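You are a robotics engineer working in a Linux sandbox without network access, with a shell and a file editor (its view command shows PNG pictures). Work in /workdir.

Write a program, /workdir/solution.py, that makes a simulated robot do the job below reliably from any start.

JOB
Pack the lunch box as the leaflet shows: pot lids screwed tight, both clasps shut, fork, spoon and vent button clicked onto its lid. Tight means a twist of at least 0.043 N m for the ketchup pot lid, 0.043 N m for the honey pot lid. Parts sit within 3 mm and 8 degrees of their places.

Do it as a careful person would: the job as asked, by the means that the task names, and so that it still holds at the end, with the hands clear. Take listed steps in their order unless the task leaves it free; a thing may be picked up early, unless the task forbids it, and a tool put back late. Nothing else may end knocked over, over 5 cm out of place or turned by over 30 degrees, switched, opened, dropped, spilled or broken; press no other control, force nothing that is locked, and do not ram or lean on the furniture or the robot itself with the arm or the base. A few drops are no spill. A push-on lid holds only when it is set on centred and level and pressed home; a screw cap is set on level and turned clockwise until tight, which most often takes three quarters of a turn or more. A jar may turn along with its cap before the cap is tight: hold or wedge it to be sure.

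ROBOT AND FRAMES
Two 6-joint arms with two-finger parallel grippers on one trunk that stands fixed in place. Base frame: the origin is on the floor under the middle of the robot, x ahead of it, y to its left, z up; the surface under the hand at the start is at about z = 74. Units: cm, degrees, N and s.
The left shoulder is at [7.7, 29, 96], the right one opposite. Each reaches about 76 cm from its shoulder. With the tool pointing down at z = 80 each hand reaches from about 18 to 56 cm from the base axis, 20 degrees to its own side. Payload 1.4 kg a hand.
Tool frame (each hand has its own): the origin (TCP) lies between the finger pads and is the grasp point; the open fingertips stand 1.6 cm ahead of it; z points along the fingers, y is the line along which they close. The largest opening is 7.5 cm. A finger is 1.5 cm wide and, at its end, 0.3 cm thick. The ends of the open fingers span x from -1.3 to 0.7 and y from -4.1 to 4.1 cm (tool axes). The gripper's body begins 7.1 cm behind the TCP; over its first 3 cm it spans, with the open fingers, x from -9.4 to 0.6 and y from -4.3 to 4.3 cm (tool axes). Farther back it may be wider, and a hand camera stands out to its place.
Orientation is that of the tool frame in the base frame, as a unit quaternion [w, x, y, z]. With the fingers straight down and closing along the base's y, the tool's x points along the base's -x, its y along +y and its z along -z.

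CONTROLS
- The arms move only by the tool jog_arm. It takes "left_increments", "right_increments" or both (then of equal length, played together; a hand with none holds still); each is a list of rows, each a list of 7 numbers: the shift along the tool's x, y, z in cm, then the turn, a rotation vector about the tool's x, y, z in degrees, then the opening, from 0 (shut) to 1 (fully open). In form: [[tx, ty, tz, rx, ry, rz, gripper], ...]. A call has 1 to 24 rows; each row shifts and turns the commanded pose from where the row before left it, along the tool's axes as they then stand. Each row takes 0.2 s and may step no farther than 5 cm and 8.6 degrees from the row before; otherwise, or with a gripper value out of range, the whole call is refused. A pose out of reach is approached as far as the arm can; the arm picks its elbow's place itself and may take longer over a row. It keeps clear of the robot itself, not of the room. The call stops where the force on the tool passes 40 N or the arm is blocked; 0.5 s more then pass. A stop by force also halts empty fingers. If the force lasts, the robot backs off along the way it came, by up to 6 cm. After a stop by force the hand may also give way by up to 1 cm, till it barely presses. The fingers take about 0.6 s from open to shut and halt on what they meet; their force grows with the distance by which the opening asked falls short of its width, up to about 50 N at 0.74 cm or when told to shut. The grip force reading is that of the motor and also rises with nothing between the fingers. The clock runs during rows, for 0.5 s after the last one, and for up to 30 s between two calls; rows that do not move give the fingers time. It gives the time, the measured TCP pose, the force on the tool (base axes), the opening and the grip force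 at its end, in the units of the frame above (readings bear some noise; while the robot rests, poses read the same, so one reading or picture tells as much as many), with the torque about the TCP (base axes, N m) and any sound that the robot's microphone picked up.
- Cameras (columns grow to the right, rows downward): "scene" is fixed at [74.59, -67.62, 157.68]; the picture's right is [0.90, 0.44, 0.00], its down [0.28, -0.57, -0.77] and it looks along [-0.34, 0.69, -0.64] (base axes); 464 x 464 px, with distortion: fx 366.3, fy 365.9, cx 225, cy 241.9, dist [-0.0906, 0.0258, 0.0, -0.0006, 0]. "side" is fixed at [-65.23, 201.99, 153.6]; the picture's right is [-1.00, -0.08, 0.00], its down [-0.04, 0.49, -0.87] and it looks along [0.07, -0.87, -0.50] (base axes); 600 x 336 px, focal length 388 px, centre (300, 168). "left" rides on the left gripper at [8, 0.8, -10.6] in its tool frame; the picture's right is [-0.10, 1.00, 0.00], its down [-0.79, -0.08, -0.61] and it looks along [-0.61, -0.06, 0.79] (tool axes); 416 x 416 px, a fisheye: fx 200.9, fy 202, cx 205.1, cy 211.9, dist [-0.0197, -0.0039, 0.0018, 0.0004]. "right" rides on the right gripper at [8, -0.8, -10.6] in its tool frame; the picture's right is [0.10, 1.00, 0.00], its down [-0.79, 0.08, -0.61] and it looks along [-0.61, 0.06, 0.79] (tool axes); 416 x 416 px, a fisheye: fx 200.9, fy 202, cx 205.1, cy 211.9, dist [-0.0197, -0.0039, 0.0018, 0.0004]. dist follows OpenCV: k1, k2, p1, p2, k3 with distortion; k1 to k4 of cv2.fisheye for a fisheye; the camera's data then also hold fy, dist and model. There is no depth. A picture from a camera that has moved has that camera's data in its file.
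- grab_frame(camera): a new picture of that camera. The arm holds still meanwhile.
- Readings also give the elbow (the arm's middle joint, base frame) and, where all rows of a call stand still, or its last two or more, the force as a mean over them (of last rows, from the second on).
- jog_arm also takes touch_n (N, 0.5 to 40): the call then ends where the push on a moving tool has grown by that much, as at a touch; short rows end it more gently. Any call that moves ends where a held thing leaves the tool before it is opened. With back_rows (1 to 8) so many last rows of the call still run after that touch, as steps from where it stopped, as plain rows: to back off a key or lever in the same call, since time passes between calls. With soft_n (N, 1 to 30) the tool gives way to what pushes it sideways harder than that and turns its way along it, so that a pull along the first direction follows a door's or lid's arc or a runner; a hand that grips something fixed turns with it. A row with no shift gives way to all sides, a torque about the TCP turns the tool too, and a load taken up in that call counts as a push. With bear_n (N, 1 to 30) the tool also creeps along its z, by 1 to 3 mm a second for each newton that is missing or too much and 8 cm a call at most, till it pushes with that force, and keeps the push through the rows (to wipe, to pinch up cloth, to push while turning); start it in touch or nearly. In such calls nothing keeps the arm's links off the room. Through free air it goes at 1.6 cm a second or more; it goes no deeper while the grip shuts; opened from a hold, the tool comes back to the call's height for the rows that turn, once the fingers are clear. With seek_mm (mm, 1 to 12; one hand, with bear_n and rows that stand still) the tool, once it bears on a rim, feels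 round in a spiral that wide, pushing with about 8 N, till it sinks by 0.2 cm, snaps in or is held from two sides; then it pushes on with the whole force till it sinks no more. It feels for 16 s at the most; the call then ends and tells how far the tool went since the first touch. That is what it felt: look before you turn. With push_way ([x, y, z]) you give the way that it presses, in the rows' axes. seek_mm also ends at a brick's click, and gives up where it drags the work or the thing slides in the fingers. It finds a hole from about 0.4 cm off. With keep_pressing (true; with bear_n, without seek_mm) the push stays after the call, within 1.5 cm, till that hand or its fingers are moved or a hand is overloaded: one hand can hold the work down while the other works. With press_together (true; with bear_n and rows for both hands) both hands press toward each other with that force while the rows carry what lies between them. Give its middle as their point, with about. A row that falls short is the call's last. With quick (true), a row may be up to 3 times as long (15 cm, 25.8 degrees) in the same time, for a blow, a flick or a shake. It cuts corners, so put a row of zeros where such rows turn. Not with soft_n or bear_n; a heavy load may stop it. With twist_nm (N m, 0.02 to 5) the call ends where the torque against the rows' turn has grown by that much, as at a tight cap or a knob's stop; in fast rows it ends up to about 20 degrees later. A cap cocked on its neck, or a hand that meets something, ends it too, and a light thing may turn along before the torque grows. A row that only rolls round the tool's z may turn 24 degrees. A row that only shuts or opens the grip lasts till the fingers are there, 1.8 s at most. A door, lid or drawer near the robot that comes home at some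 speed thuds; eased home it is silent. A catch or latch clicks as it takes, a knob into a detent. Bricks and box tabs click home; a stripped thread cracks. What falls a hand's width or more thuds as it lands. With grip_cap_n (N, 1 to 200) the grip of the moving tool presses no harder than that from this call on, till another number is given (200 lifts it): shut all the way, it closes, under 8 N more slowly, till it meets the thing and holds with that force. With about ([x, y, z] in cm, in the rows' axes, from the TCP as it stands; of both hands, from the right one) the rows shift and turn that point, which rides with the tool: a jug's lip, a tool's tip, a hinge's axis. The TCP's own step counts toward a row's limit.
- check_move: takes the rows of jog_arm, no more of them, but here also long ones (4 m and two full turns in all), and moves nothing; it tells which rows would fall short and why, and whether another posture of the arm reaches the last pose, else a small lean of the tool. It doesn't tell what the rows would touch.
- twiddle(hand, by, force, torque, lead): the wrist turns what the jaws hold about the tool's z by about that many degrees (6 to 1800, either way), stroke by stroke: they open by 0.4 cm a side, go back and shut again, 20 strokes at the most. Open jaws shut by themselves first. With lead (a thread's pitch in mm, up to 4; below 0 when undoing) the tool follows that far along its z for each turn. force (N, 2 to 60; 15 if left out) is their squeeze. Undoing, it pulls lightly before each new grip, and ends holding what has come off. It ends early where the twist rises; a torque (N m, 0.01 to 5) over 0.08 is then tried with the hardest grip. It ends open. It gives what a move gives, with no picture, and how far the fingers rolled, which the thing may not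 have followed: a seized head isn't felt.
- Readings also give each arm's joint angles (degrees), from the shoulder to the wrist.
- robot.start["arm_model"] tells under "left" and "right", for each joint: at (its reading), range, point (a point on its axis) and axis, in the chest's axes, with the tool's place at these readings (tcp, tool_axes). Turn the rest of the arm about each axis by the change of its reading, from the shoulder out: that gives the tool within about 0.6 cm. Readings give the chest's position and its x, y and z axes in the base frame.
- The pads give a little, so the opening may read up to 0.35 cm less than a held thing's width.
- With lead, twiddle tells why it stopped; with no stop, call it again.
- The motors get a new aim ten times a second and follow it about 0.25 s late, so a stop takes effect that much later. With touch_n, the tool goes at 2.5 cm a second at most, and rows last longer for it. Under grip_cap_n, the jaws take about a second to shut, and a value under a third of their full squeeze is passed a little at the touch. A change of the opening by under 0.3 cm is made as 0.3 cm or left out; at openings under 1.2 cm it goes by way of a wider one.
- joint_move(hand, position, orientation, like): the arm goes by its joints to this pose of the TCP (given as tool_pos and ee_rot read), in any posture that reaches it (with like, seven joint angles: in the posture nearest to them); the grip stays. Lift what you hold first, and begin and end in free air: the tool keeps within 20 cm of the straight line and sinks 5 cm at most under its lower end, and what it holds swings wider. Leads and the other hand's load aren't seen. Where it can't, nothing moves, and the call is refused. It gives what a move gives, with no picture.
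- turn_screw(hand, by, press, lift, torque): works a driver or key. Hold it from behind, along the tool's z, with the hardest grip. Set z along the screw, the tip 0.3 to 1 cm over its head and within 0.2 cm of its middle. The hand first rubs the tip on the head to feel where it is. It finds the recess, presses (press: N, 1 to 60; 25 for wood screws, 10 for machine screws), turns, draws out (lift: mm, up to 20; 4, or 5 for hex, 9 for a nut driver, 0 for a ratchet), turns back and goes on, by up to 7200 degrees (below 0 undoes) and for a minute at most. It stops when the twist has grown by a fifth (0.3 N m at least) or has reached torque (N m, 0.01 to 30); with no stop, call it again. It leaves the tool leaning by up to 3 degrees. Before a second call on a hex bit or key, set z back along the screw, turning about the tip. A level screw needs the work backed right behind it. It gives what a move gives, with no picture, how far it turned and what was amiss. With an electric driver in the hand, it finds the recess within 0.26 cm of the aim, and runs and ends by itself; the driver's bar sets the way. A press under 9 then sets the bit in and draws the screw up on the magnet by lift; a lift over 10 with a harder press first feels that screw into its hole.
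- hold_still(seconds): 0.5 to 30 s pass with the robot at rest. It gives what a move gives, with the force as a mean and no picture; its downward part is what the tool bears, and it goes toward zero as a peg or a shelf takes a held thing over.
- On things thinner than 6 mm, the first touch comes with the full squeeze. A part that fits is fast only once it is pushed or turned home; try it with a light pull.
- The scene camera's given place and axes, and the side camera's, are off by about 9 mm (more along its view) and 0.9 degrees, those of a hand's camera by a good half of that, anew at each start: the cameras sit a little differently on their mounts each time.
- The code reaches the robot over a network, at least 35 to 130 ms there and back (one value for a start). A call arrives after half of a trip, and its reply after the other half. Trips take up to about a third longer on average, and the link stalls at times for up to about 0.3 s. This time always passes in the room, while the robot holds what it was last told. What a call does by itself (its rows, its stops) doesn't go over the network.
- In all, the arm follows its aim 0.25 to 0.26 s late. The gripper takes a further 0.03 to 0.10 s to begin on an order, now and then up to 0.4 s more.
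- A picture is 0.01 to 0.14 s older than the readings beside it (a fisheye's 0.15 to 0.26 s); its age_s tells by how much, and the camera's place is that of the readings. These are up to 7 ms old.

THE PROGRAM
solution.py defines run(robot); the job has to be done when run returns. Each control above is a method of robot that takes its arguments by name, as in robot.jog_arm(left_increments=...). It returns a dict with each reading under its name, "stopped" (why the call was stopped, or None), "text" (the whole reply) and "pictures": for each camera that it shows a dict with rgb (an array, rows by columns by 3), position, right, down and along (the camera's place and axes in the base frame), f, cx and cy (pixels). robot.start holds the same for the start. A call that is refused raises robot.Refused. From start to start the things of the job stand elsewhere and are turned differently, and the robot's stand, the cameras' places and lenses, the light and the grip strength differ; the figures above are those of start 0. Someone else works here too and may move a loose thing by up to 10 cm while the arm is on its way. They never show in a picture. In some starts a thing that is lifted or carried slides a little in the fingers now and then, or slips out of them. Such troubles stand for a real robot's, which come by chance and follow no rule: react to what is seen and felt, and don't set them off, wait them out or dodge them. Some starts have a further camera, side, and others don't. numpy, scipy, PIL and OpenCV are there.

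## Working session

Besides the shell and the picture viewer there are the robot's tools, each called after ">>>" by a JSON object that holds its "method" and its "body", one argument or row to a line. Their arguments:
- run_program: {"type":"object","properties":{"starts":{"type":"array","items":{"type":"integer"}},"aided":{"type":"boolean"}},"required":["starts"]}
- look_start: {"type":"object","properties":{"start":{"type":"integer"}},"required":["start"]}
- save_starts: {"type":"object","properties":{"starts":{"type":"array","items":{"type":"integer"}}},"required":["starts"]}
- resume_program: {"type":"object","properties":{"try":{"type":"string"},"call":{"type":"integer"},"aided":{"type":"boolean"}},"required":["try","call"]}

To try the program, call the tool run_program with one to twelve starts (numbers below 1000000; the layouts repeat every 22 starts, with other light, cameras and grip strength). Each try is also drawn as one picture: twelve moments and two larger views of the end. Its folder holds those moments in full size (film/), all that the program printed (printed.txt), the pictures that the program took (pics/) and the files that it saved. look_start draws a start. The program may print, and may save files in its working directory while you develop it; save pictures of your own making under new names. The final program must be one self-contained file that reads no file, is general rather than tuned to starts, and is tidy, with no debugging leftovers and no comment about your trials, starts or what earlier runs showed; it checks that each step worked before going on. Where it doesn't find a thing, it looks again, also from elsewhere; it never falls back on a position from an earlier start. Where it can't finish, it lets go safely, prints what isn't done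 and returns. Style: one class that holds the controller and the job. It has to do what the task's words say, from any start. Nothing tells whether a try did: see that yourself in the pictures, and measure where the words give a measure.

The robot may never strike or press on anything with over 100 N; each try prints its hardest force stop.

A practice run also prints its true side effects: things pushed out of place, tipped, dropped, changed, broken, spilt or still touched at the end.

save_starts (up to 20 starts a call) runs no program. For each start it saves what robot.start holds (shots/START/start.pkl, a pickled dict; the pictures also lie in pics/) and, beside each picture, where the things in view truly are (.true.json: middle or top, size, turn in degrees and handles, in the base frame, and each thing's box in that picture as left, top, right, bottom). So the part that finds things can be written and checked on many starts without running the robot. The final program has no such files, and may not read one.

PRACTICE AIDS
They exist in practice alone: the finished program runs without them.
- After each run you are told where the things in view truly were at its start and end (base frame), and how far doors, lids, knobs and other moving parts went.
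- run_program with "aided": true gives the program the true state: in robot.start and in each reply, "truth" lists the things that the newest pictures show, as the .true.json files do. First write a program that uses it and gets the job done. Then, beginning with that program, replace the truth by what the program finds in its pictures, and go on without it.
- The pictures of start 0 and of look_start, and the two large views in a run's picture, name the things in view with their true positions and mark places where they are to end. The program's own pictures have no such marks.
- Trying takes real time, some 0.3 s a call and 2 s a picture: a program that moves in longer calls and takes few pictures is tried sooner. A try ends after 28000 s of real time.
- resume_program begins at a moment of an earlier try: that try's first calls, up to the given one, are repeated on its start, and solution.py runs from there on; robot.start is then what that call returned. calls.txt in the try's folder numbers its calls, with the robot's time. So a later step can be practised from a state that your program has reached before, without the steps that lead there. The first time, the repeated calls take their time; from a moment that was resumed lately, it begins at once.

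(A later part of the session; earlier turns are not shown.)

```bash
cd /workdir; cat src/d_control.py src/j_handle.py
```

```text
class LunchPacker:
    """Drives both arms by what their cameras show, and packs the box step by step."""

    def __init__(self, robot):
        self.robot = robot
        self.arms = [Record(hand=hand, slots=slice(30 * i, 30 * i + 30), mount=nominal_mount(hand), q=None,
                            way=np.zeros(6), play=JOINT_PLAY.copy(), moves=0, opening=WIDEST, held=None,
                            gains=np.ones(3), home=True)
                     for i, hand in enumerate(SIDE)]
        self.state = np.r_[ERRORS_MEAN.ravel(), ERRORS_MEAN.ravel()]
        self.doubt = np.diag(np.r_[ERRORS_SPREAD.ravel(), ERRORS_SPREAD.ravel(), np.ones(6)] ** 2)
        self.box, self.parts, self.mat = thing("box", None), [], None
        self.clicks, self.clasps, self.lid_on = 0, {1: CLASP_OPEN, -1: CLASP_OPEN}, []
        self.steps, self.doubtful, self.station, self.surveys, self.sweeps = list(STEPS), [], None, 0, 0
        self.read(robot.start)
        for arm in self.arms:
            arm.aim = arm.q.copy()

    # ------------------------------------------------------------ moving

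    def read(self, reply):
        self.reply = reply
        self.clicks += reply["text"].lower().count("click")
        for arm in self.arms:
            w, *xyz = reply[arm.hand + "_ee_rot"]
            T = pose(reply[arm.hand + "_tool_pos"], Rotation.from_quat([*xyz, w]).as_matrix())
            q = np.delete(reply[arm.hand + "_joint angles"], 2)
            J = jacobian(arm.hand, q) / READING_NOISE[:, None]
            q += np.linalg.solve(J.T @ J + np.eye(6) / 0.035 ** 2, J.T @ (gap(T, forward(arm.hand, q)) / READING_NOISE))
            if arm.q is not None:
                arm.way = np.clip(arm.way + (q - arm.q) / 0.2, -1, 1)
            arm.q, arm.width = q, reply[arm.hand + "_width"]
            arm.force = np.array(reply.get(arm.hand + "_mean force", reply[arm.hand + "_wrist_force"]))

    def errors(self, arm):
        return self.state[arm.slots].reshape(5, 6)

    def tool(self, arm):
        """The true pose of the tool, as far as it is known."""
        return true_tool(arm.hand, arm.q, arm.way, self.errors(arm))

    def joints(self, arm, T, margin=0.0):
        """The joint readings for a true tool pose; None where it is out of reach."""
        q = true_joints(arm.hand, T, self.errors(arm))
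        return q if q is not None and allowed(q, margin) else None

    @staticmethod
    def rows(arm, aims):
        """The rows that take the arm's command through these joint angles."""
        rows = []
        for aim in np.clip(np.reshape(aims, (-1, 6)), JOINT_LOW - 3, JOINT_HIGH + 1):
            step = gap(forward(arm.hand, aim), forward(arm.hand, arm.aim))
            count = int(max(norm(step[:3]) / 4.6, norm(step[3:]) / 8.0)) + 1
            poses = [forward(arm.hand, q) for q in np.linspace(arm.aim, aim, count + 1)]
            rows += map(increment, poses, poses[1:])
            arm.aim = aim
        return rows

    def send(self, *moves, rest=2, alarms=4, **options):
        """Plays (arm, joint aims) pairs together; tells whether the robot stopped early.

        Where the robot reports that the held thing has left, the fingers are shut anew to feel whether it has.
        """
        plans = [(arm, self.rows(arm, aims)) for arm, aims in moves]
        count = max(len(rows) for _, rows in plans) + rest
        for first in range(0, count, 24):
            self.read(self.robot.jog_arm(**options, **{
                arm.hand + "_increments": [row + [float(np.clip(arm.opening / WIDEST, 0, 1))]
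                                           for row in (rows + [[0.0] * 6] * count)[first:min(first + 24, count)]]
                for arm, rows in plans}))
            stopped = self.reply["stopped"] or "out of reach" in self.reply["text"]
            for arm, aims in moves:
                if stopped:
                    arm.aim, arm.moves = arm.q.copy(), 0
                if arm.held and not arm.opening and arm.width < arm.held.narrowest:
                    self.lose(arm)
                if "left the tool" in str(stopped) and alarms:
                    self.send((arm, []), rest=5, alarms=0)
                    ahead = aims[np.argmin(norm(np.subtract(aims, arm.q))):] if len(aims) else []
                    return self.send((arm, ahead), rest=rest, alarms=alarms - 1, **options)
            if stopped:
                return True
        return False

    def too_near(self, arm, poses):
        """Whether the robot would hold the hand back from its own body on the way through these true poses."""
        poses = [forward(arm.hand, arm.aim)] + [forward(arm.hand, rough_joints(arm.hand, T, self.errors(arm))) for T in poses]
        rows = [row + [arm.opening / WIDEST] for row in map(increment, poses, poses[1:])]
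        return "robot's body" in self.robot.check_move(**{arm.hand + "_increments": rows})["text"]

    def lose(self, arm):
        part, arm.held = arm.held, None
        if part is not self.box:
            part.T = self.tool(arm) @ part.in_hand
        raise LookupError(f"the {part.name} has slipped out of the fingers")

    def led(self, arm, path):
        """Joint aims that run ahead of the path by what the joints' friction holds back."""
        aims, last, lead = [], arm.q, np.clip(arm.aim - arm.q, -arm.play, arm.play)
        slack, way = self.errors(arm)[2], arm.way
        for q in path:
            change = q - slack * way - last
            moves = np.abs(change) > 0.08
            way = np.where(moves, np.sign(change), way)
            lead = np.where(moves, way * arm.play, lead)
            last = np.where(moves, q - slack * way, last)
            aims.append(last + lead)
        arm.expected = last
        return aims

    def line(self, arm, start, end, pace):
        """Joint angles along a straight line of the tool, easing off at both ends."""
        first, last = (true_joints(arm.hand, T, self.errors(arm)) for T in (start, end))
        if last is None:
            raise RuntimeError("a place is out of reach")
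        first = arm.q if first is None else first
        speeds = np.full(6, min(3 * pace, 7))
        speeds[2] = min(speeds[2], 0.13 * (min(first[2], last[2]) - 12))  # a straight elbow is hard to steer
        count = int(max(norm(end[:3, 3] - start[:3, 3]) / pace, np.abs((last - first) / speeds).max())) + 1
        count += count // 3
        path = []
        for k in range(1, count + 1):
            part = k / count - 0.25 * np.sin(2 * np.pi * k / count) / np.pi
            blend = first + (last - first) * part
            T = true_tool(arm.hand, blend, 0, self.errors(arm))
            T[:3, 3] = start[:3, 3] + (end[:3, 3] - start[:3, 3]) * part
            q = self.joints(arm, T)
            path.append(blend if q is None else q)
        return path

    def route(self, arm, poses, pace):
        path, start = [], self.tool(arm)
        for end in poses:
            path += self.line(arm, start, end, pace)
            start = end
        return arm, self.led(arm, path)

    def go(self, arm, *poses, pace=3.0, **options):
        """Moves the tool through true poses, `pace` cm to a row."""
        return self.send(self.route(arm, poses, pace), **options)

    def glide(self, arm, *poses, pace=4.5):
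        """Moves through free air, and learns from where the arm comes to rest how it trails its command."""
        start = arm.q.copy()
        if self.go(arm, *poses, pace=pace, rest=2 if self.joints(arm, poses[-1])[2] > 50 else 4):
            self.send((arm, []), rest=5)
            if self.go(arm, *poses[-2:], pace=1.5) and norm(gap(self.tool(arm), poses[-1])[:3]) > 2:
                raise LookupError("something is in the hand's way")
        miss = np.clip(arm.q - arm.expected, -1.5, 1.5)
        arm.moves += 1
        arm.aim = arm.aim + miss / min(arm.moves, 6)
        if arm.moves > 3:
            far = np.abs(arm.q - start) > 3
            arm.play = np.clip(arm.play - 0.1 * miss * arm.way * far, 0.5 * JOINT_PLAY, 1.8 * JOINT_PLAY)

    def back_off(self, arm, height):
        """Lifts the tool after it has borne on something, which leaves it unknown how the arm trails its command."""
        T = self.within_reach(arm, moved(self.tool(arm), height * Z))
        for _ in range(3):
            arm.moves = 0
            self.glide(arm, T, pace=0.7)
            if abs(self.above(arm, T, TIP * Z)) < 0.3:
                return

    def nudge(self, arm, change):
        """Turns joints by small angles, taking up their friction; the others are eased so that they stay put."""
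        start, way, lead = arm.q.copy(), np.sign(change), arm.aim - arm.q
        ahead = np.maximum(0.85 * np.abs(change), 0.1) + np.clip(lead * way, 0.5 * arm.play, 2.5 * arm.play + 0.5)
        self.send((arm, [arm.q + np.where(way, way * ahead, np.clip(lead, -0.4 * arm.play, 0.4 * arm.play))]), rest=1)
        went = np.sign(arm.q - start) * (np.abs(arm.q - start) > 0.15)  # such joints stand just behind their aims
        arm.aim = arm.aim + 0.4 * np.abs(went) * (arm.q + went * arm.play - arm.aim)

    def shortfall(self, arm, goal, point):
        """How the shoulder and the wrist have to turn to bring a point of the tool where the goal has it."""
        tool = self.tool(arm)
        J = shifted_origin(tool[:3, :3] @ point) @ jacobian(arm.hand, arm.q)
        miss = gap(goal @ pose(point), tool @ pose(point))
        change = np.zeros(6)
        change[[1, 3, 4, 5]] = np.linalg.solve(J[np.ix_([0, 1, 2, 5], [1, 3, 4, 5])], miss[[0, 1, 2, 5]])
        return change, J

    def poise(self, arm, goal, point, tolerance, height=0.45, by=()):
        """Stands the tool just over its goal, so that the shoulder alone can bring it down there.

        A single joint keeps to its arc whatever the friction does, and the wrist trims most finely.
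        """
        q = self.joints(arm, goal)
        if q is None:
            raise RuntimeError("a place is out of reach")
        q[1] += height / jacobian(arm.hand, q)[2, 1]
        self.go(arm, *by, true_tool(arm.hand, q, 0, self.errors(arm)), pace=1.3, rest=1)
        self.trim(arm, goal, point, tolerance)

    def trim(self, arm, goal, point, tolerance):
        for count in range(10):
            change, J = self.shortfall(arm, goal, point)
            change[:3] = 0
            change[np.abs(change) * (norm(J[:3].T) + 0.12 * np.abs(J[5])) < tolerance] = 0
            if count and not change.any():
                break
            self.nudge(arm, change)

    def sink(self, arm, goal, point, tries=2, give=np.inf):
        """Brings the tool down by the shoulder, until the joints beyond it give way by that many degrees;
        tells how far over the goal it stays."""
        start = arm.q.copy()
        for _ in range(tries):
            change, J = self.shortfall(arm, goal, point)
            if -0.2 < -change[1] * J[2, 1] < 0.07 or np.abs(arm.q - start)[2:5].max() > give:
                break
            self.nudge(arm, change * (0, 1, 0, 0, 0, 0))
        return self.above(arm, goal, point)

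    def above(self, arm, goal, point):
        return (carry(self.tool(arm), point) - carry(goal, point))[2]

    @staticmethod
    def strain(arm, q, force, point):
        """How far the aims have to lie beyond joint angles q to push with a force at a point of the tool."""
        J = shifted_origin(forward(arm.hand, q)[:3, :3] @ point) @ jacobian(arm.hand, q)
        return np.degrees(J[:3].T @ force) / 100 / STIFFNESS

    def bearing(self, arm, q, force, point):
        """The joint aims with which the arm, standing at q, pushes so in spite of its friction."""
        extra = self.strain(arm, q, force, point)
        return q + extra + np.clip(extra, -arm.play, arm.play)

    def grip(self, arm, opening, rest=2, **options):
        """Eases the joints and moves the fingers."""
        arm.opening = opening
        return self.send((arm, [arm.q]), rest=rest, **options)

    def clutch(self, arm, part):
        """Shuts the fingers on a part, as gently as it needs, and waits until they bear on it and it gives no more."""
        squeeze = KINDS[part.name].squeeze
        for _ in range(4):
            before = arm.width
            self.grip(arm, 0, 4, grip_cap_n=squeeze)
            if self.reply[arm.hand + "_grasp_force"] > 0.35 * squeeze and (squeeze > 10 or arm.width > before - 0.08):
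                return
    # ------------------------------------------------------------ handling the parts

    def among(self, view, part):
        """The view with all that may hide the part as its blockers."""
        near = self.where(part)[:3, 3] if part is not view.arm.held else view.tool[:3, 3]
        blockers = own_body(view)
        for name, T in self.things(part, view.arm.held):
            away = beside(name, carry(inv(T), near))
            if name == "box":
                blockers += [(body, T) for body in BOX_WALLS + BOX_RIBS + self.box_bodies()[1:]]
            elif away < 12 and not (name.endswith("cup") and away < 0):
                blockers += [(body, T) for body in KINDS[name].bodies]
        return Record(**{**vars(view), "blockers": blockers})

    def lowest(self, arm, T):
        points = gripper_points(0.0)
        if arm.held:
            points = np.concatenate([points, carry(arm.held.in_hand, sole(arm.held.name))])
        return carry(T, points)[:, 2].min()

    def travel(self, arm, T):
        """Takes the tool to T, no higher than it must to clear what lies on the way."""
        here = self.tool(arm)
        way = np.linspace(here[:3, 3], T[:3, 3], 16)
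        width = 7 + (KINDS[arm.held.name].size[0] / 2 if arm.held else 0)
        top = max([MAT] + [place[2, 3] + KINDS[name].size[2] for name, place in self.things(arm.held)
                           if beside(name, carry(inv(place), way)).min() < width])
        rises = [top + 2.0 - self.lowest(arm, end) for end in (here, T)]
        poses = [self.within_reach(arm, moved(end, rise * Z)) for end, rise in zip((here, T), rises) if rise > 0.4]
        self.glide(arm, *poses, self.within_reach(arm, T), pace=3.0 if arm.held else 4.5)

    def look_from(self, arm, T):
        """A picture from pose T, or from as much farther ahead as the camera needs to see past the robot's body."""
        T = moved(T, max(ROBOT_FRONT - carry(T, CAMERA_AT)[0], 0) * X)
        if norm(gap(T, self.tool(arm))) > 0.5:
            self.travel(arm, T)
        return self.look(arm)

    def locate(self, part, view):
        """Finds a lying part anew from close by."""
        if part.packed is not None:
            return self.inspect(part, view)
        if spacing(part.name, part.T, [("box", self.box.T)]) < 8:
            self.sight_box(view)
        views = [self.among(view, part)]
        found = self.fit_lying(part.name, part.T, views, (16, 12, 8, 5, 3))
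        if found.support < 0.8:
            found = max([found] + [self.fit_lying(part.name, moved(part.T, rot(angle * Z) @ X), views, (10, 7, 5, 3))
                                   for angle in range(0, 360, 60)], key=rating)
        self.note("locate", part.name, gap(found.T, part.T), lean(found.T), found.support, found.miss, view=view, part=(part.name, found.T))
        if found.support < 0.5:
            raise LookupError(f"the {part.name} is not where it was")
        part.T = found.T

    def inspect(self, part, *views):
        """Finds anew how a part lies in or on the box; its height and lean show only in two views."""
        sights = []
        for view in views:
            self.seen = self.seen_box(view)
            into_box, view = inv(self.seen), self.among(view, part)
            view.T, view.blockers = into_box @ view.T, [(body, into_box @ T) for body, T in view.blockers]
            sights.append((view, KINDS[part.name].bodies))
        spread = (0.5, 0.5, 0.3, 3, 3, 5) if len(views) > 1 else (0.5, 0.5, 0.06, 0.5, 0.5, 5)
        found = fit(sights, part.packed, spread, (10, 7, 5, 3, 2, 2), bloom=BLOOM)
        for view in views: self.note("inspect", part.name, gap(found.T, part.packed), found.support, found.miss, view.support, view=view, part=(part.name, self.box.T @ found.T))
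        if found.support < 0.35:
            part.T, part.packed = self.where(part), None
            raise LookupError(f"the {part.name} is not in its place")
        part.packed = found.T
        return found.support

    def seen_box(self, view):
        """The box's pose as seen from a view, looking farther and farther from where it stood."""
        before = self.doubt.copy()
        for shift in (1.2, 11, 0):
            box = self.sight_box(view)
            if box is not None:
                return box
            self.note("nobox", view.support, view=view)
            self.loosen_box(shift, 3 + shift)
        self.doubt = before
        raise LookupError("the box is not where it was")

    def measure(self, arm, view, slide, twist=1.5):
        """Finds how the held part sits in the fingers: about as it did, or else where it has slid to."""
        part, view = arm.held, self.among(view, arm.held)
        before, pads, long = view.tool @ part.in_hand, view.tool @ pose(Z), KINDS[part.name].period > 0
        axes = shifted_origin(before[:3, 3] - pads[:3, 3]) @ np.kron(np.eye(2), view.tool[:3, :3])
        leeway = np.array([slide, 0.05 * twist, slide, twist, slide * (40 if long else 8), twist])
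        spread, sights = axes @ np.diag(leeway ** 2) @ axes.T, [(view, squashed(part.name, arm.width))]

        def best(starts, spread, reaches):
            return max((fit(sights, start, spread, reaches, before, BLOOM) for start in starts), key=rating)
        tilts = (0, 6, -6) if long and slide > 0.1 else (0,)
        found = best([pads @ pose(turn=tilt * Y) @ inv(pads) @ before for tilt in tilts], spread,
                     (16, 12, 8, 5, 3, 2, 2) if twist > 2 else (8, 5, 3, 2, 2))
        change = gap(found.T, before)
        plain = norm(change[:3]) > 0.2 + slide or found.support < 0.45
        if plain or found.support < 0.8 or np.abs(np.linalg.solve(axes, change) / leeway).max() > 1.8:
            slid = best([moved(before, -drop * Z) for drop in (0, 0.6, 1.2)],
                        spread + np.diag(np.square([0.1, 0.1, 0.6, 3, 3, 1])), (12, 8, 5, 3, 2, 2))
            self.note("slid?", gap(inv(view.tool) @ slid.T, part.in_hand), rating(slid), rating(found))
            found = slid if rating(slid) > rating(found) + (-0.03 if plain else 0.1) else found
        self.note("measure", part.name, gap(inv(view.tool) @ found.T, part.in_hand), found.support, found.miss,
                  view=view, part=(part.name, found.T))
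        if found.support < 0.33:
            raise LookupError(f"the {part.name} does not sit well in the fingers")
        part.in_hand = inv(view.tool) @ found.T

    def permitted(self, part, plan):
        """Whether the robot lets the hand take a part as planned; notes it if not."""
        goal = self.where(part) @ holds(part.name).tools[plan.grip, plan.take]
        if berth(goal) < 4 and self.too_near(plan.arm, [moved(goal, HOVER * Z), goal, moved(goal, (-0.6, 0, -0.2))]):
            self.note("refused", part.name, berth(goal))
            part.refused.append((plan.side, plan.grip, plan.take))
            return False
        return True

    def allowed_plan(self, part, putting):
        """The easiest plan whose hold the robot allows."""
        for _ in range(80):
            plan = self.plan(part, putting)
            if plan.cost == np.inf:
                break
            if self.permitted(part, plan):
                return plan
        raise RuntimeError(f"the {part.name} is out of reach")

    def approach(self, part, putting):
        """Plans how to take a part and looks at it from over there, until plan and picture agree."""
        ways = holds(part.name)
        for _ in range(4):
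            plan, before = self.allowed_plan(part, putting), self.where(part)
            self.note("PLAN", part.name, plan.arm.hand, plan.cost, 180 - lean(ways.grips[plan.grip]), plan.room)
            self.use(plan.arm)
            least = 0.8 if part.packed is None else 0  # the fingers' backs may edge a loose neighbour aside
            plan.arm.opening = min(ways.spans[plan.grip] + max(0.2 + 1.1 * plan.room, least), WIDEST)
            view = self.look_from(plan.arm, moved(before @ ways.tools[plan.grip, plan.take], HOVER * Z))
            if part is self.box:
                self.seen_box(view)
            else:
                self.locate(part, view)
            effort, room = self.taking(part)
            if norm(gap(self.where(part), before)[:3]) < 2 and room[plan.grip, plan.take] > 0.5 * plan.room \
                    and effort[plan.side, plan.grip, plan.take] < np.inf and self.permitted(part, plan):
                break
        return plan

    def pick(self, part, putting):
        """Takes a part in the way that best suits where it is to go; gives the plan."""
        kind, ways, plan = KINDS[part.name], holds(part.name), self.approach(part, putting)
        arm, T = plan.arm, self.where(part)
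        T, grip = T @ ways.turns[plan.take], ways.grips[plan.grip]
        goal = T @ grip
        above = moved(goal, max(kind.size[2] - kind.tips + 0.7, 2) * Z)
        across = [moved(goal, HOVER * Z)] if norm(gap(goal, self.tool(arm))[:2]) > 2 else []
        self.poise(arm, goal, TIP * Z, 0.15, 0.35, by=across + [above])
        if self.sink(arm, moved(goal, 0.05 * Z), TIP * Z) > 0.3 and self.sink(arm, goal, TIP * Z, 3) > 0.45:
            part.refused.append((plan.side, plan.grip, plan.take))
            raise LookupError(f"the fingers do not get down beside the {part.name}")
        self.note("down", gap(self.tool(arm), goal))
        self.clutch(arm, part)
        self.note("picked", gap(self.tool(arm), goal), arm.width, self.reply[arm.hand + "_grasp_force"])
        span = ways.spans[plan.grip]
        if not max(0.7 * kind.width - 0.3, 0.12) < arm.width < span + 0.7 or self.reply[arm.hand + "_grasp_force"] < 0.35:
            raise LookupError(f"the fingers missed the {part.name}")
        part.in_hand = nudged(inv(grip), gap(inv(self.tool(arm)) @ T, inv(grip)) * (1, 0, 1, 0, 1, 0))
        if ways.skews[plan.grip]:  # the fingers turn it toward square as they close
            turn = ways.skews[plan.grip] * (1 - ramp(arm.width, kind.width, span))
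            pivot = pose(carry(grip, TIP * Z))
            part.in_hand = part.in_hand @ pivot @ pose(turn=turn * Z) @ inv(pivot)
        width = min(arm.width, kind.width)
        part.T, part.packed, part.fault, part.refused, arm.held = T, None, np.inf, [], part
        part.narrowest = max(0.45 * width, width - 0.7)
        return plan

    def lift(self, arm, height=4.0):
        self.go(arm, self.within_reach(arm, moved(self.tool(arm), height * Z)), pace=1.8, rest=0)

    def sighted(self, arm, place, slide):
        """The tool pose that brings the held part to a place in the box, by a new picture of both."""
        view = self.look(arm)
        self.seen = self.seen_box(view)
        self.measure(arm, view, slide)
        return self.seen @ place @ inv(arm.held.in_hand)

    def astray(self, arm, place):
        """How far the held part is from a place in the box."""
        return gap(inv(self.seen) @ self.tool(arm) @ arm.held.in_hand, place)

    def push(self, arm, forces, point, q=None):
        """Pushes down with these forces in turn, one to a row."""
        q = arm.q.copy() if q is None else q
        return self.send((arm, [self.bearing(arm, q, -force * Z, point) for force in forces]), rest=0)

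    def release(self, arm, room):
        """Opens the fingers as far as there is room."""
        part = arm.held
        part.T, arm.held = self.tool(arm) @ part.in_hand, None
        self.grip(arm, max(KINDS[part.name].width + 0.25 + min(room, 1.0), 1.25))

    def rise(self, arm, height):
        """Draws the fingers out along their length, and then up until their tips are at a height."""
        out = self.within_reach(arm, self.tool(arm) @ pose(-1.8 * Z))
        self.go(arm, out, self.within_reach(arm, moved(out, max(height - self.lowest(arm, out), 0.5) * Z)), pace=1.5,
                grip_cap_n=200)

    def set_aside(self, part, spot):
        plan = self.pick(part, spot.effort)
        self.lift(plan.arm)
        self.set_down(plan.arm, spot.T @ holds(part.name).turns[plan.put], 1.5 if holds(part.name).square[plan.grip] else 6)
        self.locate(part, self.look_from(plan.arm, self.tool(plan.arm)))

    def set_down(self, arm, T, twist=0.0):
        """Stands the held part at T; given how far it may be twisted in the fingers, looks at it first."""
        part = arm.held
        self.travel(arm, moved(T @ inv(part.in_hand), 2.5 * Z))
        if twist:
            self.measure(arm, self.look(arm), 0.15, twist)
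        goal = T @ inv(part.in_hand)
        self.poise(arm, goal, part.in_hand[:3, 3], 0.3 if twist else 0.05, 0.3)
        self.sink(arm, moved(goal, -0.1 * Z), part.in_hand[:3, 3])
        self.release(arm, 1.0)
        self.rise(arm, MAT + 5)
```

```bash
cd /workdir; cat src/k_steps.py src/l_job.py; cat ex/all.py; cat ex/rec.py
```

```text
    # ------------------------------------------------------------ the steps of the job

    def bring_box(self):
        """Clears the way and slides the box to where both hands reach it well."""
        goal = self.workplace()
        self.note("GOAL", goal[:2, 3], heading(goal))
        if np.allclose(goal, self.box.T):
            self.station = goal
            return
        for part, spot in self.parking(goal):
            if spot.cost == np.inf:
                raise RuntimeError(f"there is no place for the {part.name}")
            self.set_aside(part, spot)
        plan = self.pick(self.box, self.effort("box", goal, self.room("box", goal, self.things(self.box))))
        if any(self.in_the_way(part, goal[None])[0] for part in self.loose()):
            raise RuntimeError("the box's way is no longer clear")
        arm, end = plan.arm, goal @ inv(self.box.in_hand)
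        self.go(arm, moved(self.tool(arm), 0.5 * Z), moved(end, 0.5 * Z), end, pace=1.0)
        self.release(arm, 1.5)
        self.box.T = pose((*self.box.T[:2, 3], MAT), heading(self.box.T) * Z)
        self.rise(arm, MAT + 9)
        self.loosen_box(1.0, 4)
        self.seen_box(self.look(arm))
        self.note("box at", gap(self.box.T, goal))
        self.station = self.box.T

    def fetch(self, step):
        """Takes up the part for a step, by way of a free place if no one hand can do it all."""
        part, spot, _ = self.choose(step)
        part.step, room = step, self.seat_room(step)
        if spot:
            self.set_aside(part, spot)
        plan = self.pick(part, self.seating(step, self.box.T, room))
        self.lift(plan.arm)
        plan.room = room[plan.grip, plan.put]
        plan.efforts = self.effort(step.name, self.box.T @ step.place, room)[plan.side, plan.grip]
        return plan

    def pack(self, step):
        """Puts a step's part in its place, and takes it up again for as long as it is seen to sit badly."""
        while True:
            part, _, cost = self.choose(step)
            if part.packed is not None and (part.fault < 1 or part.puts > (0 if step.way == "screw" else 3) or cost > 30):
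                break
            if not self.lid_on and (self.station is None or norm(gap(self.box.T, self.station)[:2]) > 3 or cost > 30):
                self.bring_box()
                save(self, "box")
            self.put(step)
        self.steps.pop(0)
        if part.fault > 1.4:
            self.doubtful.append(step.name)
        if step.way == "cover":
            self.lid_on = [solid(carry(step.place, body.points), body.colour) for body in [LID_PLATE] + LID_BODIES[1:]]

    def put(self, step):
        """Brings a step's part to its place, lets go and looks how it sits."""
        plan = self.fetch(step)
        arm, part = plan.arm, plan.arm.held
        place = step.place @ holds(step.name).turns[plan.put]
        aim = place.copy()
        if step.on:
            aim[:2, 3] += (self.named(step.on)[0].packed - place)[:2, 3] * (1 if step.way == "screw" else 0.5)
        getattr(self, step.way)(arm, moved(aim, step.drop * Z), plan)
        if arm.held:
            self.note("put", self.astray(arm, aim), arm.q[2], plan.room)
            self.release(arm, plan.room)
        part.packed, part.puts = aim, part.puts + 1
        self.rise(arm, MAT + max(7.5, place[2, 3] + 5))
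        part.fault = self.fault(part, place, self.inspect(part, self.look(arm), self.look_across(arm, part)))

    def fault(self, part, place, support):
        """How badly a packed part is seen to sit; below 1 if it is well in its place."""
        kind, way = KINDS[part.name], part.step.way
        point = pose(kind.size[2] * (1 if way == "slot" else 0.5) * Z)
        miss = gap(part.packed @ point, place @ point)
        if way == "slot":  # the ribs hold it exactly, if it is between them at all
            fault = max(abs(miss[0]) / 0.5, abs(miss[2]) / 0.6, abs(miss[5]) / 4, (1 - support) / 0.4)
            part.packed = place if fault < 1 else part.packed
        else:
            fault = max(norm(miss[:2]) / (0.28 if part.step.on else 0.22), abs(miss[2]) / 0.33,
                        norm(miss[3:5]) / {"cover": 1.1, "seat": 11}.get(way, 6),
                        abs(miss[5]) / 5 * (kind.period > 0), (1 - support) / 0.6)
        self.note("END", part.name, fault, miss, *true_local(self, part.name))
        return fault

    def look_across(self, arm, part):
        """A picture of a part just put down, with the hand swung a quarter turn about it."""
        T = moved(self.tool(arm), Z)
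        T = turned(T, carry(inv(T), self.where(part)[:3, 3]), -np.copysign(80, arm.q[5] * SIDE[arm.hand]))
        return self.look_from(arm, self.within_reach(arm, T, 40))

    def bring(self, arm, place):
        """Carries the held part to over its place; gives the tool pose that puts it there."""
        for _ in range(3):
            expected = self.box.T @ place @ inv(arm.held.in_hand)
            self.travel(arm, moved(expected, max(7 - place[2, 3], 2.8) * Z))
            goal = self.sighted(arm, place, 0.12)
            if norm(gap(goal, expected)[:2]) < 1.2:
                break
        return goal

    def aligned(self, arm, place, goal, height):
        """Lines the held part up over its place, at the height where it begins to enter; gives the goal anew."""
        foot = arm.held.in_hand[:3, 3]
        self.poise(arm, moved(goal, height * Z), foot, 0.06, 0.55)
        if self.above(arm, goal, foot) < height:
            self.sink(arm, moved(goal, (height + 0.4) * Z), foot)
        if arm.held.name == "box lid":  # held square, it would hide the box
            self.trim(arm, self.askew(arm, moved(goal, height * Z), 32), foot, 0.2)
        goal = self.sighted(arm, place, 0.03)
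        self.trim(arm, moved(goal, height * Z), arm.held.in_hand[:3, 3], 0.035)
        self.note("aligned", self.astray(arm, place))
        return goal

    @staticmethod
    def askew(arm, T, angle):
        """Tool pose T turned about the held part, the way that eases the wrist."""
        return turned(T, arm.held.in_hand[:3, 3], -np.copysign(angle, arm.q[5] * SIDE[arm.hand]))

    def land(self, arm, goal, foot):
        """Brings the held part down to its goal, lining it up again where the arm gives way before it is there."""
        for _ in range(3):
            if self.sink(arm, goal, foot, 3, 0.22) < 0.15:
                return
            self.trim(arm, goal, foot, 0.04)

    def lay(self, arm, place, plan):
        """Stands the part down and lets go; shifts it for as long as it is then seen beside its place."""
        part, goal = arm.held, self.bring(arm, place)
        foot = part.in_hand[:3, 3]
        self.poise(arm, goal, foot, 0.06, by=[moved(goal, max(6 - place[2, 3], 1.5) * Z)])
        for _ in range(3):
            self.land(arm, goal, foot)
            self.note("laid", self.astray(arm, place))
            self.release(arm, plan.room)
            part.packed = place
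            self.inspect(part, self.look(arm))
            miss = gap(part.packed, place)
            self.note("lies", miss, *true_local(self, part.name))
            if norm(miss[:2]) < 0.15 and abs(miss[5]) < 3.5 or self.above(arm, goal, foot) > 0.25:
                return
            part.in_hand = inv(self.tool(arm)) @ self.seen @ part.packed
            self.clutch(arm, part)
            part.T, part.packed, arm.held = self.where(part), None, part
            goal, foot = self.seen @ place @ inv(part.in_hand), part.in_hand[:3, 3]
            self.sink(arm, moved(goal, 0.5 * Z), foot, 3)
            self.trim(arm, goal, foot, 0.04)
        self.land(arm, goal, foot)

    def dangle(self, arm, place, plan):
        """Holds the part just over its place, as deep as the fingers go, until it hangs there with the joints at ease."""
        part, goal = arm.held, self.bring(arm, place)
        if part.step.on:  # the fingers go no deeper than planned and barely open, or they would wedge in the cup
            goal[2, 3], plan.room = (self.seen @ place @ holds(part.name).grips[plan.grip])[2, 3] + 0.1, 0
        foot = part.in_hand[:3, 3]
        self.poise(arm, goal, foot, 0.06, by=[moved(goal, max(6 - place[2, 3], 1.5) * Z)])
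        self.land(arm, goal, foot)
        for _ in range(4):
            self.grip(arm, 0)
            self.note("hangs", self.astray(arm, place))
            if norm(self.astray(arm, place)[:2]) < 0.09:
                return
            self.trim(arm, moved(goal, self.above(arm, goal, foot) * Z), foot, 0.04)

    def slot(self, arm, place, plan):
        """A divider is as long as the box is wide, so it passes the rim askew and is turned square over the ribs."""
        goal = self.bring(arm, place)
        for shift in DITHER:
            foot = arm.held.in_hand[:3, 3]
            self.poise(arm, moved(goal, RIB_TOP * Z), foot, 0.12, 1.6)
            askew = self.askew(arm, moved(goal, (RIB_TOP + 0.42) * Z), 22)
            self.trim(arm, askew, foot, 0.08)
            self.note("askew", self.astray(arm, place))
            if self.sink(arm, askew, foot, 4) < 0.2:
                self.note("under rim", self.astray(arm, place))
                self.trim(arm, moved(goal, (RIB_TOP + 0.1) * Z), foot, 0.07)
                goal, foot = self.sighted(arm, place, 0.03), arm.held.in_hand[:3, 3]
                aim = moved(goal, self.seen[:3, 0] * shift[0])
                self.trim(arm, moved(aim, RIB_TOP * Z), foot, 0.035)
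                self.note("aligned", self.astray(arm, place))
                if abs(self.astray(arm, place)[5]) < 1.2 and self.above(arm, goal, foot) < RIB_TOP + 0.7 \
                        and self.sink(arm, moved(aim, (RIB_TOP - 0.6) * Z), foot, 3) < 0.3:
                    self.note("rib", self.astray(arm, place))
                    self.go(arm, moved(goal, -0.1 * Z), pace=0.7)
                    if self.sink(arm, goal, foot) < 0.45:
                        return
            self.note("stuck", self.astray(arm, place))
            self.back_off(arm, RIB_TOP + 2.2 - self.above(arm, goal, foot))
            goal = self.sighted(arm, place, 0.12)
        raise LookupError("the divider does not go into its place")

    def insert(self, arm, place, goal, height, rim):
        """Lowers the held part into its seat; while it stays up on a rim, lifts it and aims a little differently."""
        for shift in DITHER:
            goal = moved(self.aligned(arm, moved(place, shift), goal, height), -self.seen[:3, :3] @ shift)
            foot = arm.held.in_hand[:3, 3]
            self.sink(arm, moved(goal, self.seen[:3, :3] @ shift - 0.05 * Z), foot, 4)
            self.note("sunk", self.astray(arm, place))
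            if self.above(arm, goal, foot) < rim:
                return goal
            self.back_off(arm, 1.0)
        raise LookupError(f"the {arm.held.name} does not go into its place")

    def seat(self, arm, place, plan):
        goal = self.bring(arm, place)
        self.go(arm, moved(goal, 5.5 * Z), pace=1.3, rest=0)
        self.insert(arm, place, goal, 0.55, 0.3)

    def screw(self, arm, place, plan):
        """Turns the lid on stroke by stroke, bearing down so that the pot holds still, until the twist has risen."""
        self.insert(arm, moved(place, THREAD * Z), self.bring(arm, moved(place, THREAD * Z)), 0.8, 0.4)
        lid, foot = arm.held, arm.held.in_hand[:3, 3]
        free = np.roll(plan.efforts < plan.efforts[plan.put] + 3, -plan.put)
        behind, ahead = (TURN_STEP * int(np.cumprod(run[:6]).sum()) for run in (free[1:], free[:0:-1]))
        start, wound, twists = 0, 0, []
        while wound < 1100 and (wound < 540 or min(twists[-2:]) < np.mean(sorted(twists)[:2]) + 0.05):
            centre = moved(self.seen @ place, THREAD * (1 - 0.7 * min(wound / 300, 1)) * Z)
            if wound:
                self.grip(arm, KINDS[lid.name].width + 0.6)
                self.send((arm, self.led(arm, self.arc(arm, centre, -ahead, start))), rest=1)
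                self.note("back", self.astray(arm, place))
                self.clutch(arm, lid)
            path = self.arc(arm, centre, start, -ahead)
            aims = self.led(arm, path[:1] * 2 + path)
            self.send((arm, [aim + self.strain(arm, aim, -min(7 + 8 * k, 15) * Z, foot) for k, aim in enumerate(aims)]))
            wound += start + ahead
            twists.append(self.reply[arm.hand + "_torque"][2])
            self.note("stroke", wound, self.astray(arm, place), arm.width, arm.force, twists[-1])
            self.send((arm, np.linspace(arm.aim, aims[-1], 3)[1:]), rest=0)
            start = min(behind, 120 - ahead)

    def arc(self, arm, centre, start, end):
        """Joint angles that turn the held part about its upright axis."""
        path = [self.joints(arm, centre @ pose(turn=angle * Z) @ inv(arm.held.in_hand))
                for angle in np.linspace(start, end, int(abs(end - start) / 6.5) + 2)]
        if any(q is None for q in path):
            raise RuntimeError("a place is out of reach")
        return path

    def press_home(self, arm, force):
        """Pushes down harder and harder, up to a force, and eases off."""
        q = arm.q.copy()
        if not self.push(arm, [*np.linspace(4, force, 7), force, force], TIP * Z):
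            self.note("press", gap(self.tool(arm), true_tool(arm.hand, q, arm.way, self.errors(arm))), arm.force)
            self.push(arm, (force / 2, 0, 0), TIP * Z, q)

    def cover(self, arm, place, plan):
        """The lid hides the box under it, so the box is first sighted with the lid held to one side."""
        aside = -11 * self.box.T[:3, 1] * np.sign(self.box.T[0, 1])
        self.travel(arm, moved(self.box.T @ place @ inv(arm.held.in_hand), aside + 2.6 * Z))
        goal = self.sighted(arm, place, 0.12)
        self.go(arm, moved(goal, 2.2 * Z), pace=2, rest=0)
        self.insert(arm, place, goal, 0.7, 0.3)
        self.press_home(arm, 22)

    def click(self, arm, place, plan):
        goal = self.bring(arm, place)
        for _ in range(3):
            goal = self.insert(arm, place, goal, 0.75, 0.38)
            self.press_home(arm, 29)
            if self.above(arm, goal, arm.held.in_hand[:3, 3]) < 0.25:
                return

    # ------------------------------------------------------------ the clasps

    def clasp_end(self, arm):
        return int(np.sign(self.box.T[1, 0])) * SIDE[arm.hand]

    def at_clasp(self, arm, axes, radius, angle):
        """The tool pose with the shut fingers' tip at a radius and an angle about the hinge of the arm's clasp."""
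        tip = carry(self.box.T @ clasp_frame(self.clasp_end(arm), angle), radius * X)
        return pose(tip - axes @ (TIP * Z), axes)

    def clasp_axes(self, arm):
        """The easiest way for the hand to lean so that its fingers point at the clasp from outside."""
        def awkward(yaw, roll, pitch):
            axes = rot((wrapped(heading(self.box.T) + 90, 180) + yaw) * Z) @ rot(-roll * SIDE[arm.hand] * X) \
                @ tool_axes(0, pitch)
            joints = [self.joints(arm, self.at_clasp(arm, axes, *at), 6) for at in ((4.5, -15), (2.4, 85), (7, 50))]
            if any(q is None for q in joints):
                return np.inf, axes
            return (max(65 - min(q[2] for q in joints), 0) / 15) ** 2 + (yaw / 20) ** 2 + (pitch / 20) ** 2 \
                + ((roll - 58) / 12) ** 2, axes
        cost, axes = min((awkward(yaw, roll, pitch) for yaw in (-20, -10, 0, 10, 20) for roll in (46, 52, 58)
                          for pitch in (0, 10, 20, 30)), key=lambda way: way[0])
        if cost == np.inf:
            raise RuntimeError("a clasp is out of reach")
        return axes

    def swing(self, leans, places, pace):
        """Takes the fingertips of both hands through the same places about their clasps' hinges."""
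        return self.send(*[self.route(arm, [self.at_clasp(arm, axes, *at) for at in places], pace)
                           for arm, axes in zip(self.arms, leans)], grip_cap_n=10)

    def clasp_angle(self, view, end):
        """How far a clasp is raised, by a picture."""
        view = Record(**{**vars(view), "blockers": own_body(view) + [(body, self.box.T) for body in [BOX_SHELL] + self.lid_on]})
        return max(np.linspace(CLASP_OPEN, CLASP_SHUT, 13), key=lambda angle: rating(
            fit([(view, clasp(end, angle))], self.box.T, (0.08, 0.08, 0.05, 0.1, 0.1, 0.2), (3, 2))))

    def shut_clasps(self):
        """Swings both clasps up and pushes them home against each other, so that the box stays put."""
        leans, clicks = [self.clasp_axes(arm) for arm in self.arms], self.clicks
        for arm, axes in zip(self.arms, leans):
            arm.opening, arm.home = 0, False
            self.travel(arm, self.at_clasp(arm, axes, 7, 50))
            self.seen_box(self.look(arm))
        self.swing(leans, [(4.6, 0), (4.2, -18)], 1.5)
        for arm, axes in zip(self.arms, leans):
            self.note("under", gap(self.tool(arm), self.at_clasp(arm, axes, 4.2, -18)), arm.q)
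        self.swing(leans, [(2.5, -27)] + [(2.35, angle) for angle in range(-10, 80, 17)], 0.7)
        for force in (4, 8, 12, 16, 20, 24, 28, 31):
            stopped = self.send(*[(arm, [self.bearing(
                arm, self.joints(arm, self.at_clasp(arm, axes, 2.3, 81)),
                force * (-self.clasp_end(arm) * self.box.T[:3, 0] - 0.2 * Z), TIP * Z)]) for arm, axes in zip(self.arms, leans)])
            if stopped or self.clicks >= clicks + 2:
                break
        for arm, axes in zip(self.arms, leans):
            self.note("shove", force, gap(self.tool(arm), self.at_clasp(arm, axes, 2.3, 81)), arm.force)
        self.send(*[(arm, np.linspace(arm.aim, arm.q, 4)[1:]) for arm in self.arms], rest=0)
        self.swing(leans, [(4.5, 50), (7, 50)], 1.5)
        self.clasps = {1: CLASP_SHUT, -1: CLASP_SHUT}
        self.loosen_box(0.6, 3)
        for arm in self.arms:
            view = self.look(arm)
            self.seen_box(view)
            self.clasps[self.clasp_end(arm)] = self.clasp_angle(view, self.clasp_end(arm))
            self.note("shut", view.support, self.clasps, self.clicks - clicks, view=view)
        if self.clicks >= clicks + 2:
            self.clasps = {1: CLASP_SHUT, -1: CLASP_SHUT}
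        if min(self.clasps.values()) < CLASP_SHUT:
            raise LookupError("a clasp is still open")
    # ------------------------------------------------------------ the job

    def let_go(self):
        """Puts back whatever is held, and takes both hands clear."""
        for arm in self.arms:
            if arm.held is self.box:
                self.release(arm, 1.5)
            elif arm.held:
                self.lift(arm)
                self.set_down(arm, arm.held.T)
            else:
                self.grip(arm, min(arm.width + 0.8, WIDEST))
            if self.lowest(arm, self.tool(arm)) < MAT + 8:
                self.rise(arm, MAT + 9)
        for arm in self.arms:
            arm.opening = WIDEST
            self.retire(arm)

    def attempt(self, task, *arguments):
        """Does a task, starting afresh after each mishap; tells whether it got done.

        A LookupError means that a thing is not where it is thought to be, which calls for a look round.
        """
        lost = False
        for count in range(6):
            try:
                if count:
                    self.let_go()
                if self.parts and (lost or count > 1):
                    self.look_again()
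                task(*arguments)
                return True
            except (LookupError, RuntimeError, self.robot.Refused) as trouble:
                print(f"Trying again: {trouble}.")
                self.note("TROUBLE", trouble, where(trouble))
                lost = isinstance(trouble, LookupError)
        return False

    def run(self):
        working = self.attempt(self.survey)
        save(self, "survey")
        self.resume(working)

    def resume(self, working):
        while working and self.steps:
            if self.lid_on and min(self.clasps.values()) < CLASP_SHUT:
                working = self.attempt(self.shut_clasps)
            else:
                working = self.attempt(self.pack, self.steps[0])
            save(self, self.steps[0].name if self.steps else "end")
        self.attempt(self.let_go)
        left = [step.name for step in self.steps] + ["clasps"] * int(min(self.clasps.values()) < CLASP_SHUT)
        if self.doubtful:
            print("May not sit exactly in place:", ", ".join(self.doubtful))
        print("Not done: " + ", ".join(left) if left else "The lunch box is packed.")
@guarded
def run(p):
    QUIET[0]=True; p.run()
import pickle,os,time,traceback
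np.set_printoptions(precision=2,suppress=True,linewidth=200)
class Rec:
    """records calls for offline use"""
    def __init__(s,robot): s._r=robot; s.start=robot.start; s.Refused=robot.Refused; s.n=0; s.f=open('calls.pkl','wb'); s.truth=robot.start.get('truth'); pickle.dump(('start',{},robot.start),s.f)
    def __getattr__(s,name):
        def call(**k):
            t=time.time(); r=getattr(s._r,name)(**k); s.n+=1; r['wall']=(t,time.time()-t)
            if r.get('truth'): s.truth=r['truth']
            snd=[l for l in r.get('text','').split('\n') if 'sound' in l.lower() or 'click' in l.lower() or 'thud' in l.lower() or 'out of reach' in l]
            if snd or r.get('stopped'): open('log.txt','a').write('#%d !! %s %s\n'%(s.n,snd,(r.get('stopped') or '')[:110]))
            pickle.dump((name,k,{a:b for a,b in r.items() if a!='pictures'}),s.f); s.f.flush(); return r
        return call
QUIET=[False]
def _fmt(a):
    if isinstance(a,np.ndarray): return '['+' '.join('%.2f'%x if abs(x)<10 else '%.1f'%x for x in a.ravel()).replace(' 0.',' .').replace('-0.','-.')+']'
    return '%.2f'%a if isinstance(a,(float,np.floating)) else str(a)
def note(self,*a,view=None,part=None):
    line='#%d '%self.robot.n+' '.join(map(_fmt,a))
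    open('log.txt','a').write(line+'\n')
    if not QUIET[0]: print(line)
    if view is not None:
        pic=dict(view.picture); pic['rgb']=cv2.imencode('.png',pic['rgb'])[1]
        with open('views.pkl','ab') as f: pickle.dump(dict(n=self.robot.n,line=line,pic=pic,T=view.T,tool=view.tool,width=view.width,gains=view.arm.gains,part=part,things=self.things() if self.mat is not None else None,held=view.held),f)
LunchPacker.note=note
def save(p,tag=''):
    pickle.dump({k:v for k,v in vars(p).items() if k not in('robot','found','reply')},open('state_%d.pkl'%p.robot.n,'wb')); open('log.txt','a').write('#%d SAVED %s\n'%(p.robot.n,tag))
    if not QUIET[0]: print('#%d saved'%p.robot.n,tag)
def load(p,run,n):
    vars(p).update(pickle.load(open('/workdir/runs/%s/state_%d.pkl'%(run,n),'rb'))); p.robot.n=n; [vars(p).pop(k,0) for k in ('screw','click')]
    vars(p.box).setdefault('refused',[])
    p.steps=STEPS[len(STEPS)-len(p.steps):]
    for k in p.parts:
        vars(k).setdefault('refused',[]); vars(k).setdefault('fault',0 if k.packed is not None else np.inf); vars(k).setdefault('puts',0)
        if getattr(k,'step',None): k.step=next(s for s in STEPS if s.name==k.step.name and np.allclose(s.place,k.step.place,atol=.8))
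def true_local(p,name):
    """pose of a thing in the box frame, by the truth"""
    name={'purple cup':'purple','pink cup':'pink','box lid':'box lid'}.get(name,name); tr=p.robot.truth or []; b=[t for t in tr if t['name']=='lunch box']
    if not b: return 'no truth'
    B=pose(np.subtract(b[0]['centre'],(0,0,2.8)),b[0]['yaw']*Z)
    return [np.r_[carry(inv(B),t['centre'])[:2],t['foot_top_z'][0]-B[2,3],wrapped(t['yaw']-b[0]['yaw']),t['tilt']] for t in tr if name in t['name'] and ('lid' in name or 'lid' not in t['name']) and norm(carry(inv(B),t['centre'])[:2])<13]
def where(e): return ' < '.join('%s:%d'%(x.name,x.lineno) for x in traceback.extract_tb(e.__traceback__)[::-1][:5])
def guarded(f):
    def run(robot):
        robot=Rec(robot); p=LunchPacker(robot); t=time.time()
        try: f(p)
        except Exception as e:
            tb=traceback.extract_tb(e.__traceback__); open('log.txt','a').write('#%d EXC %r %s\n'%(robot.n,e,' < '.join('%s:%d'%(x.name,x.lineno) for x in tb[::-1][:6]))); print('EXC',repr(e)[:100])
        import resource; open('log.txt','a').write('wall %.0f cpu %.0f mem %d\n'%(time.time()-t,time.process_time(),resource.getrusage(0).ru_maxrss/1e3))
    return run
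```

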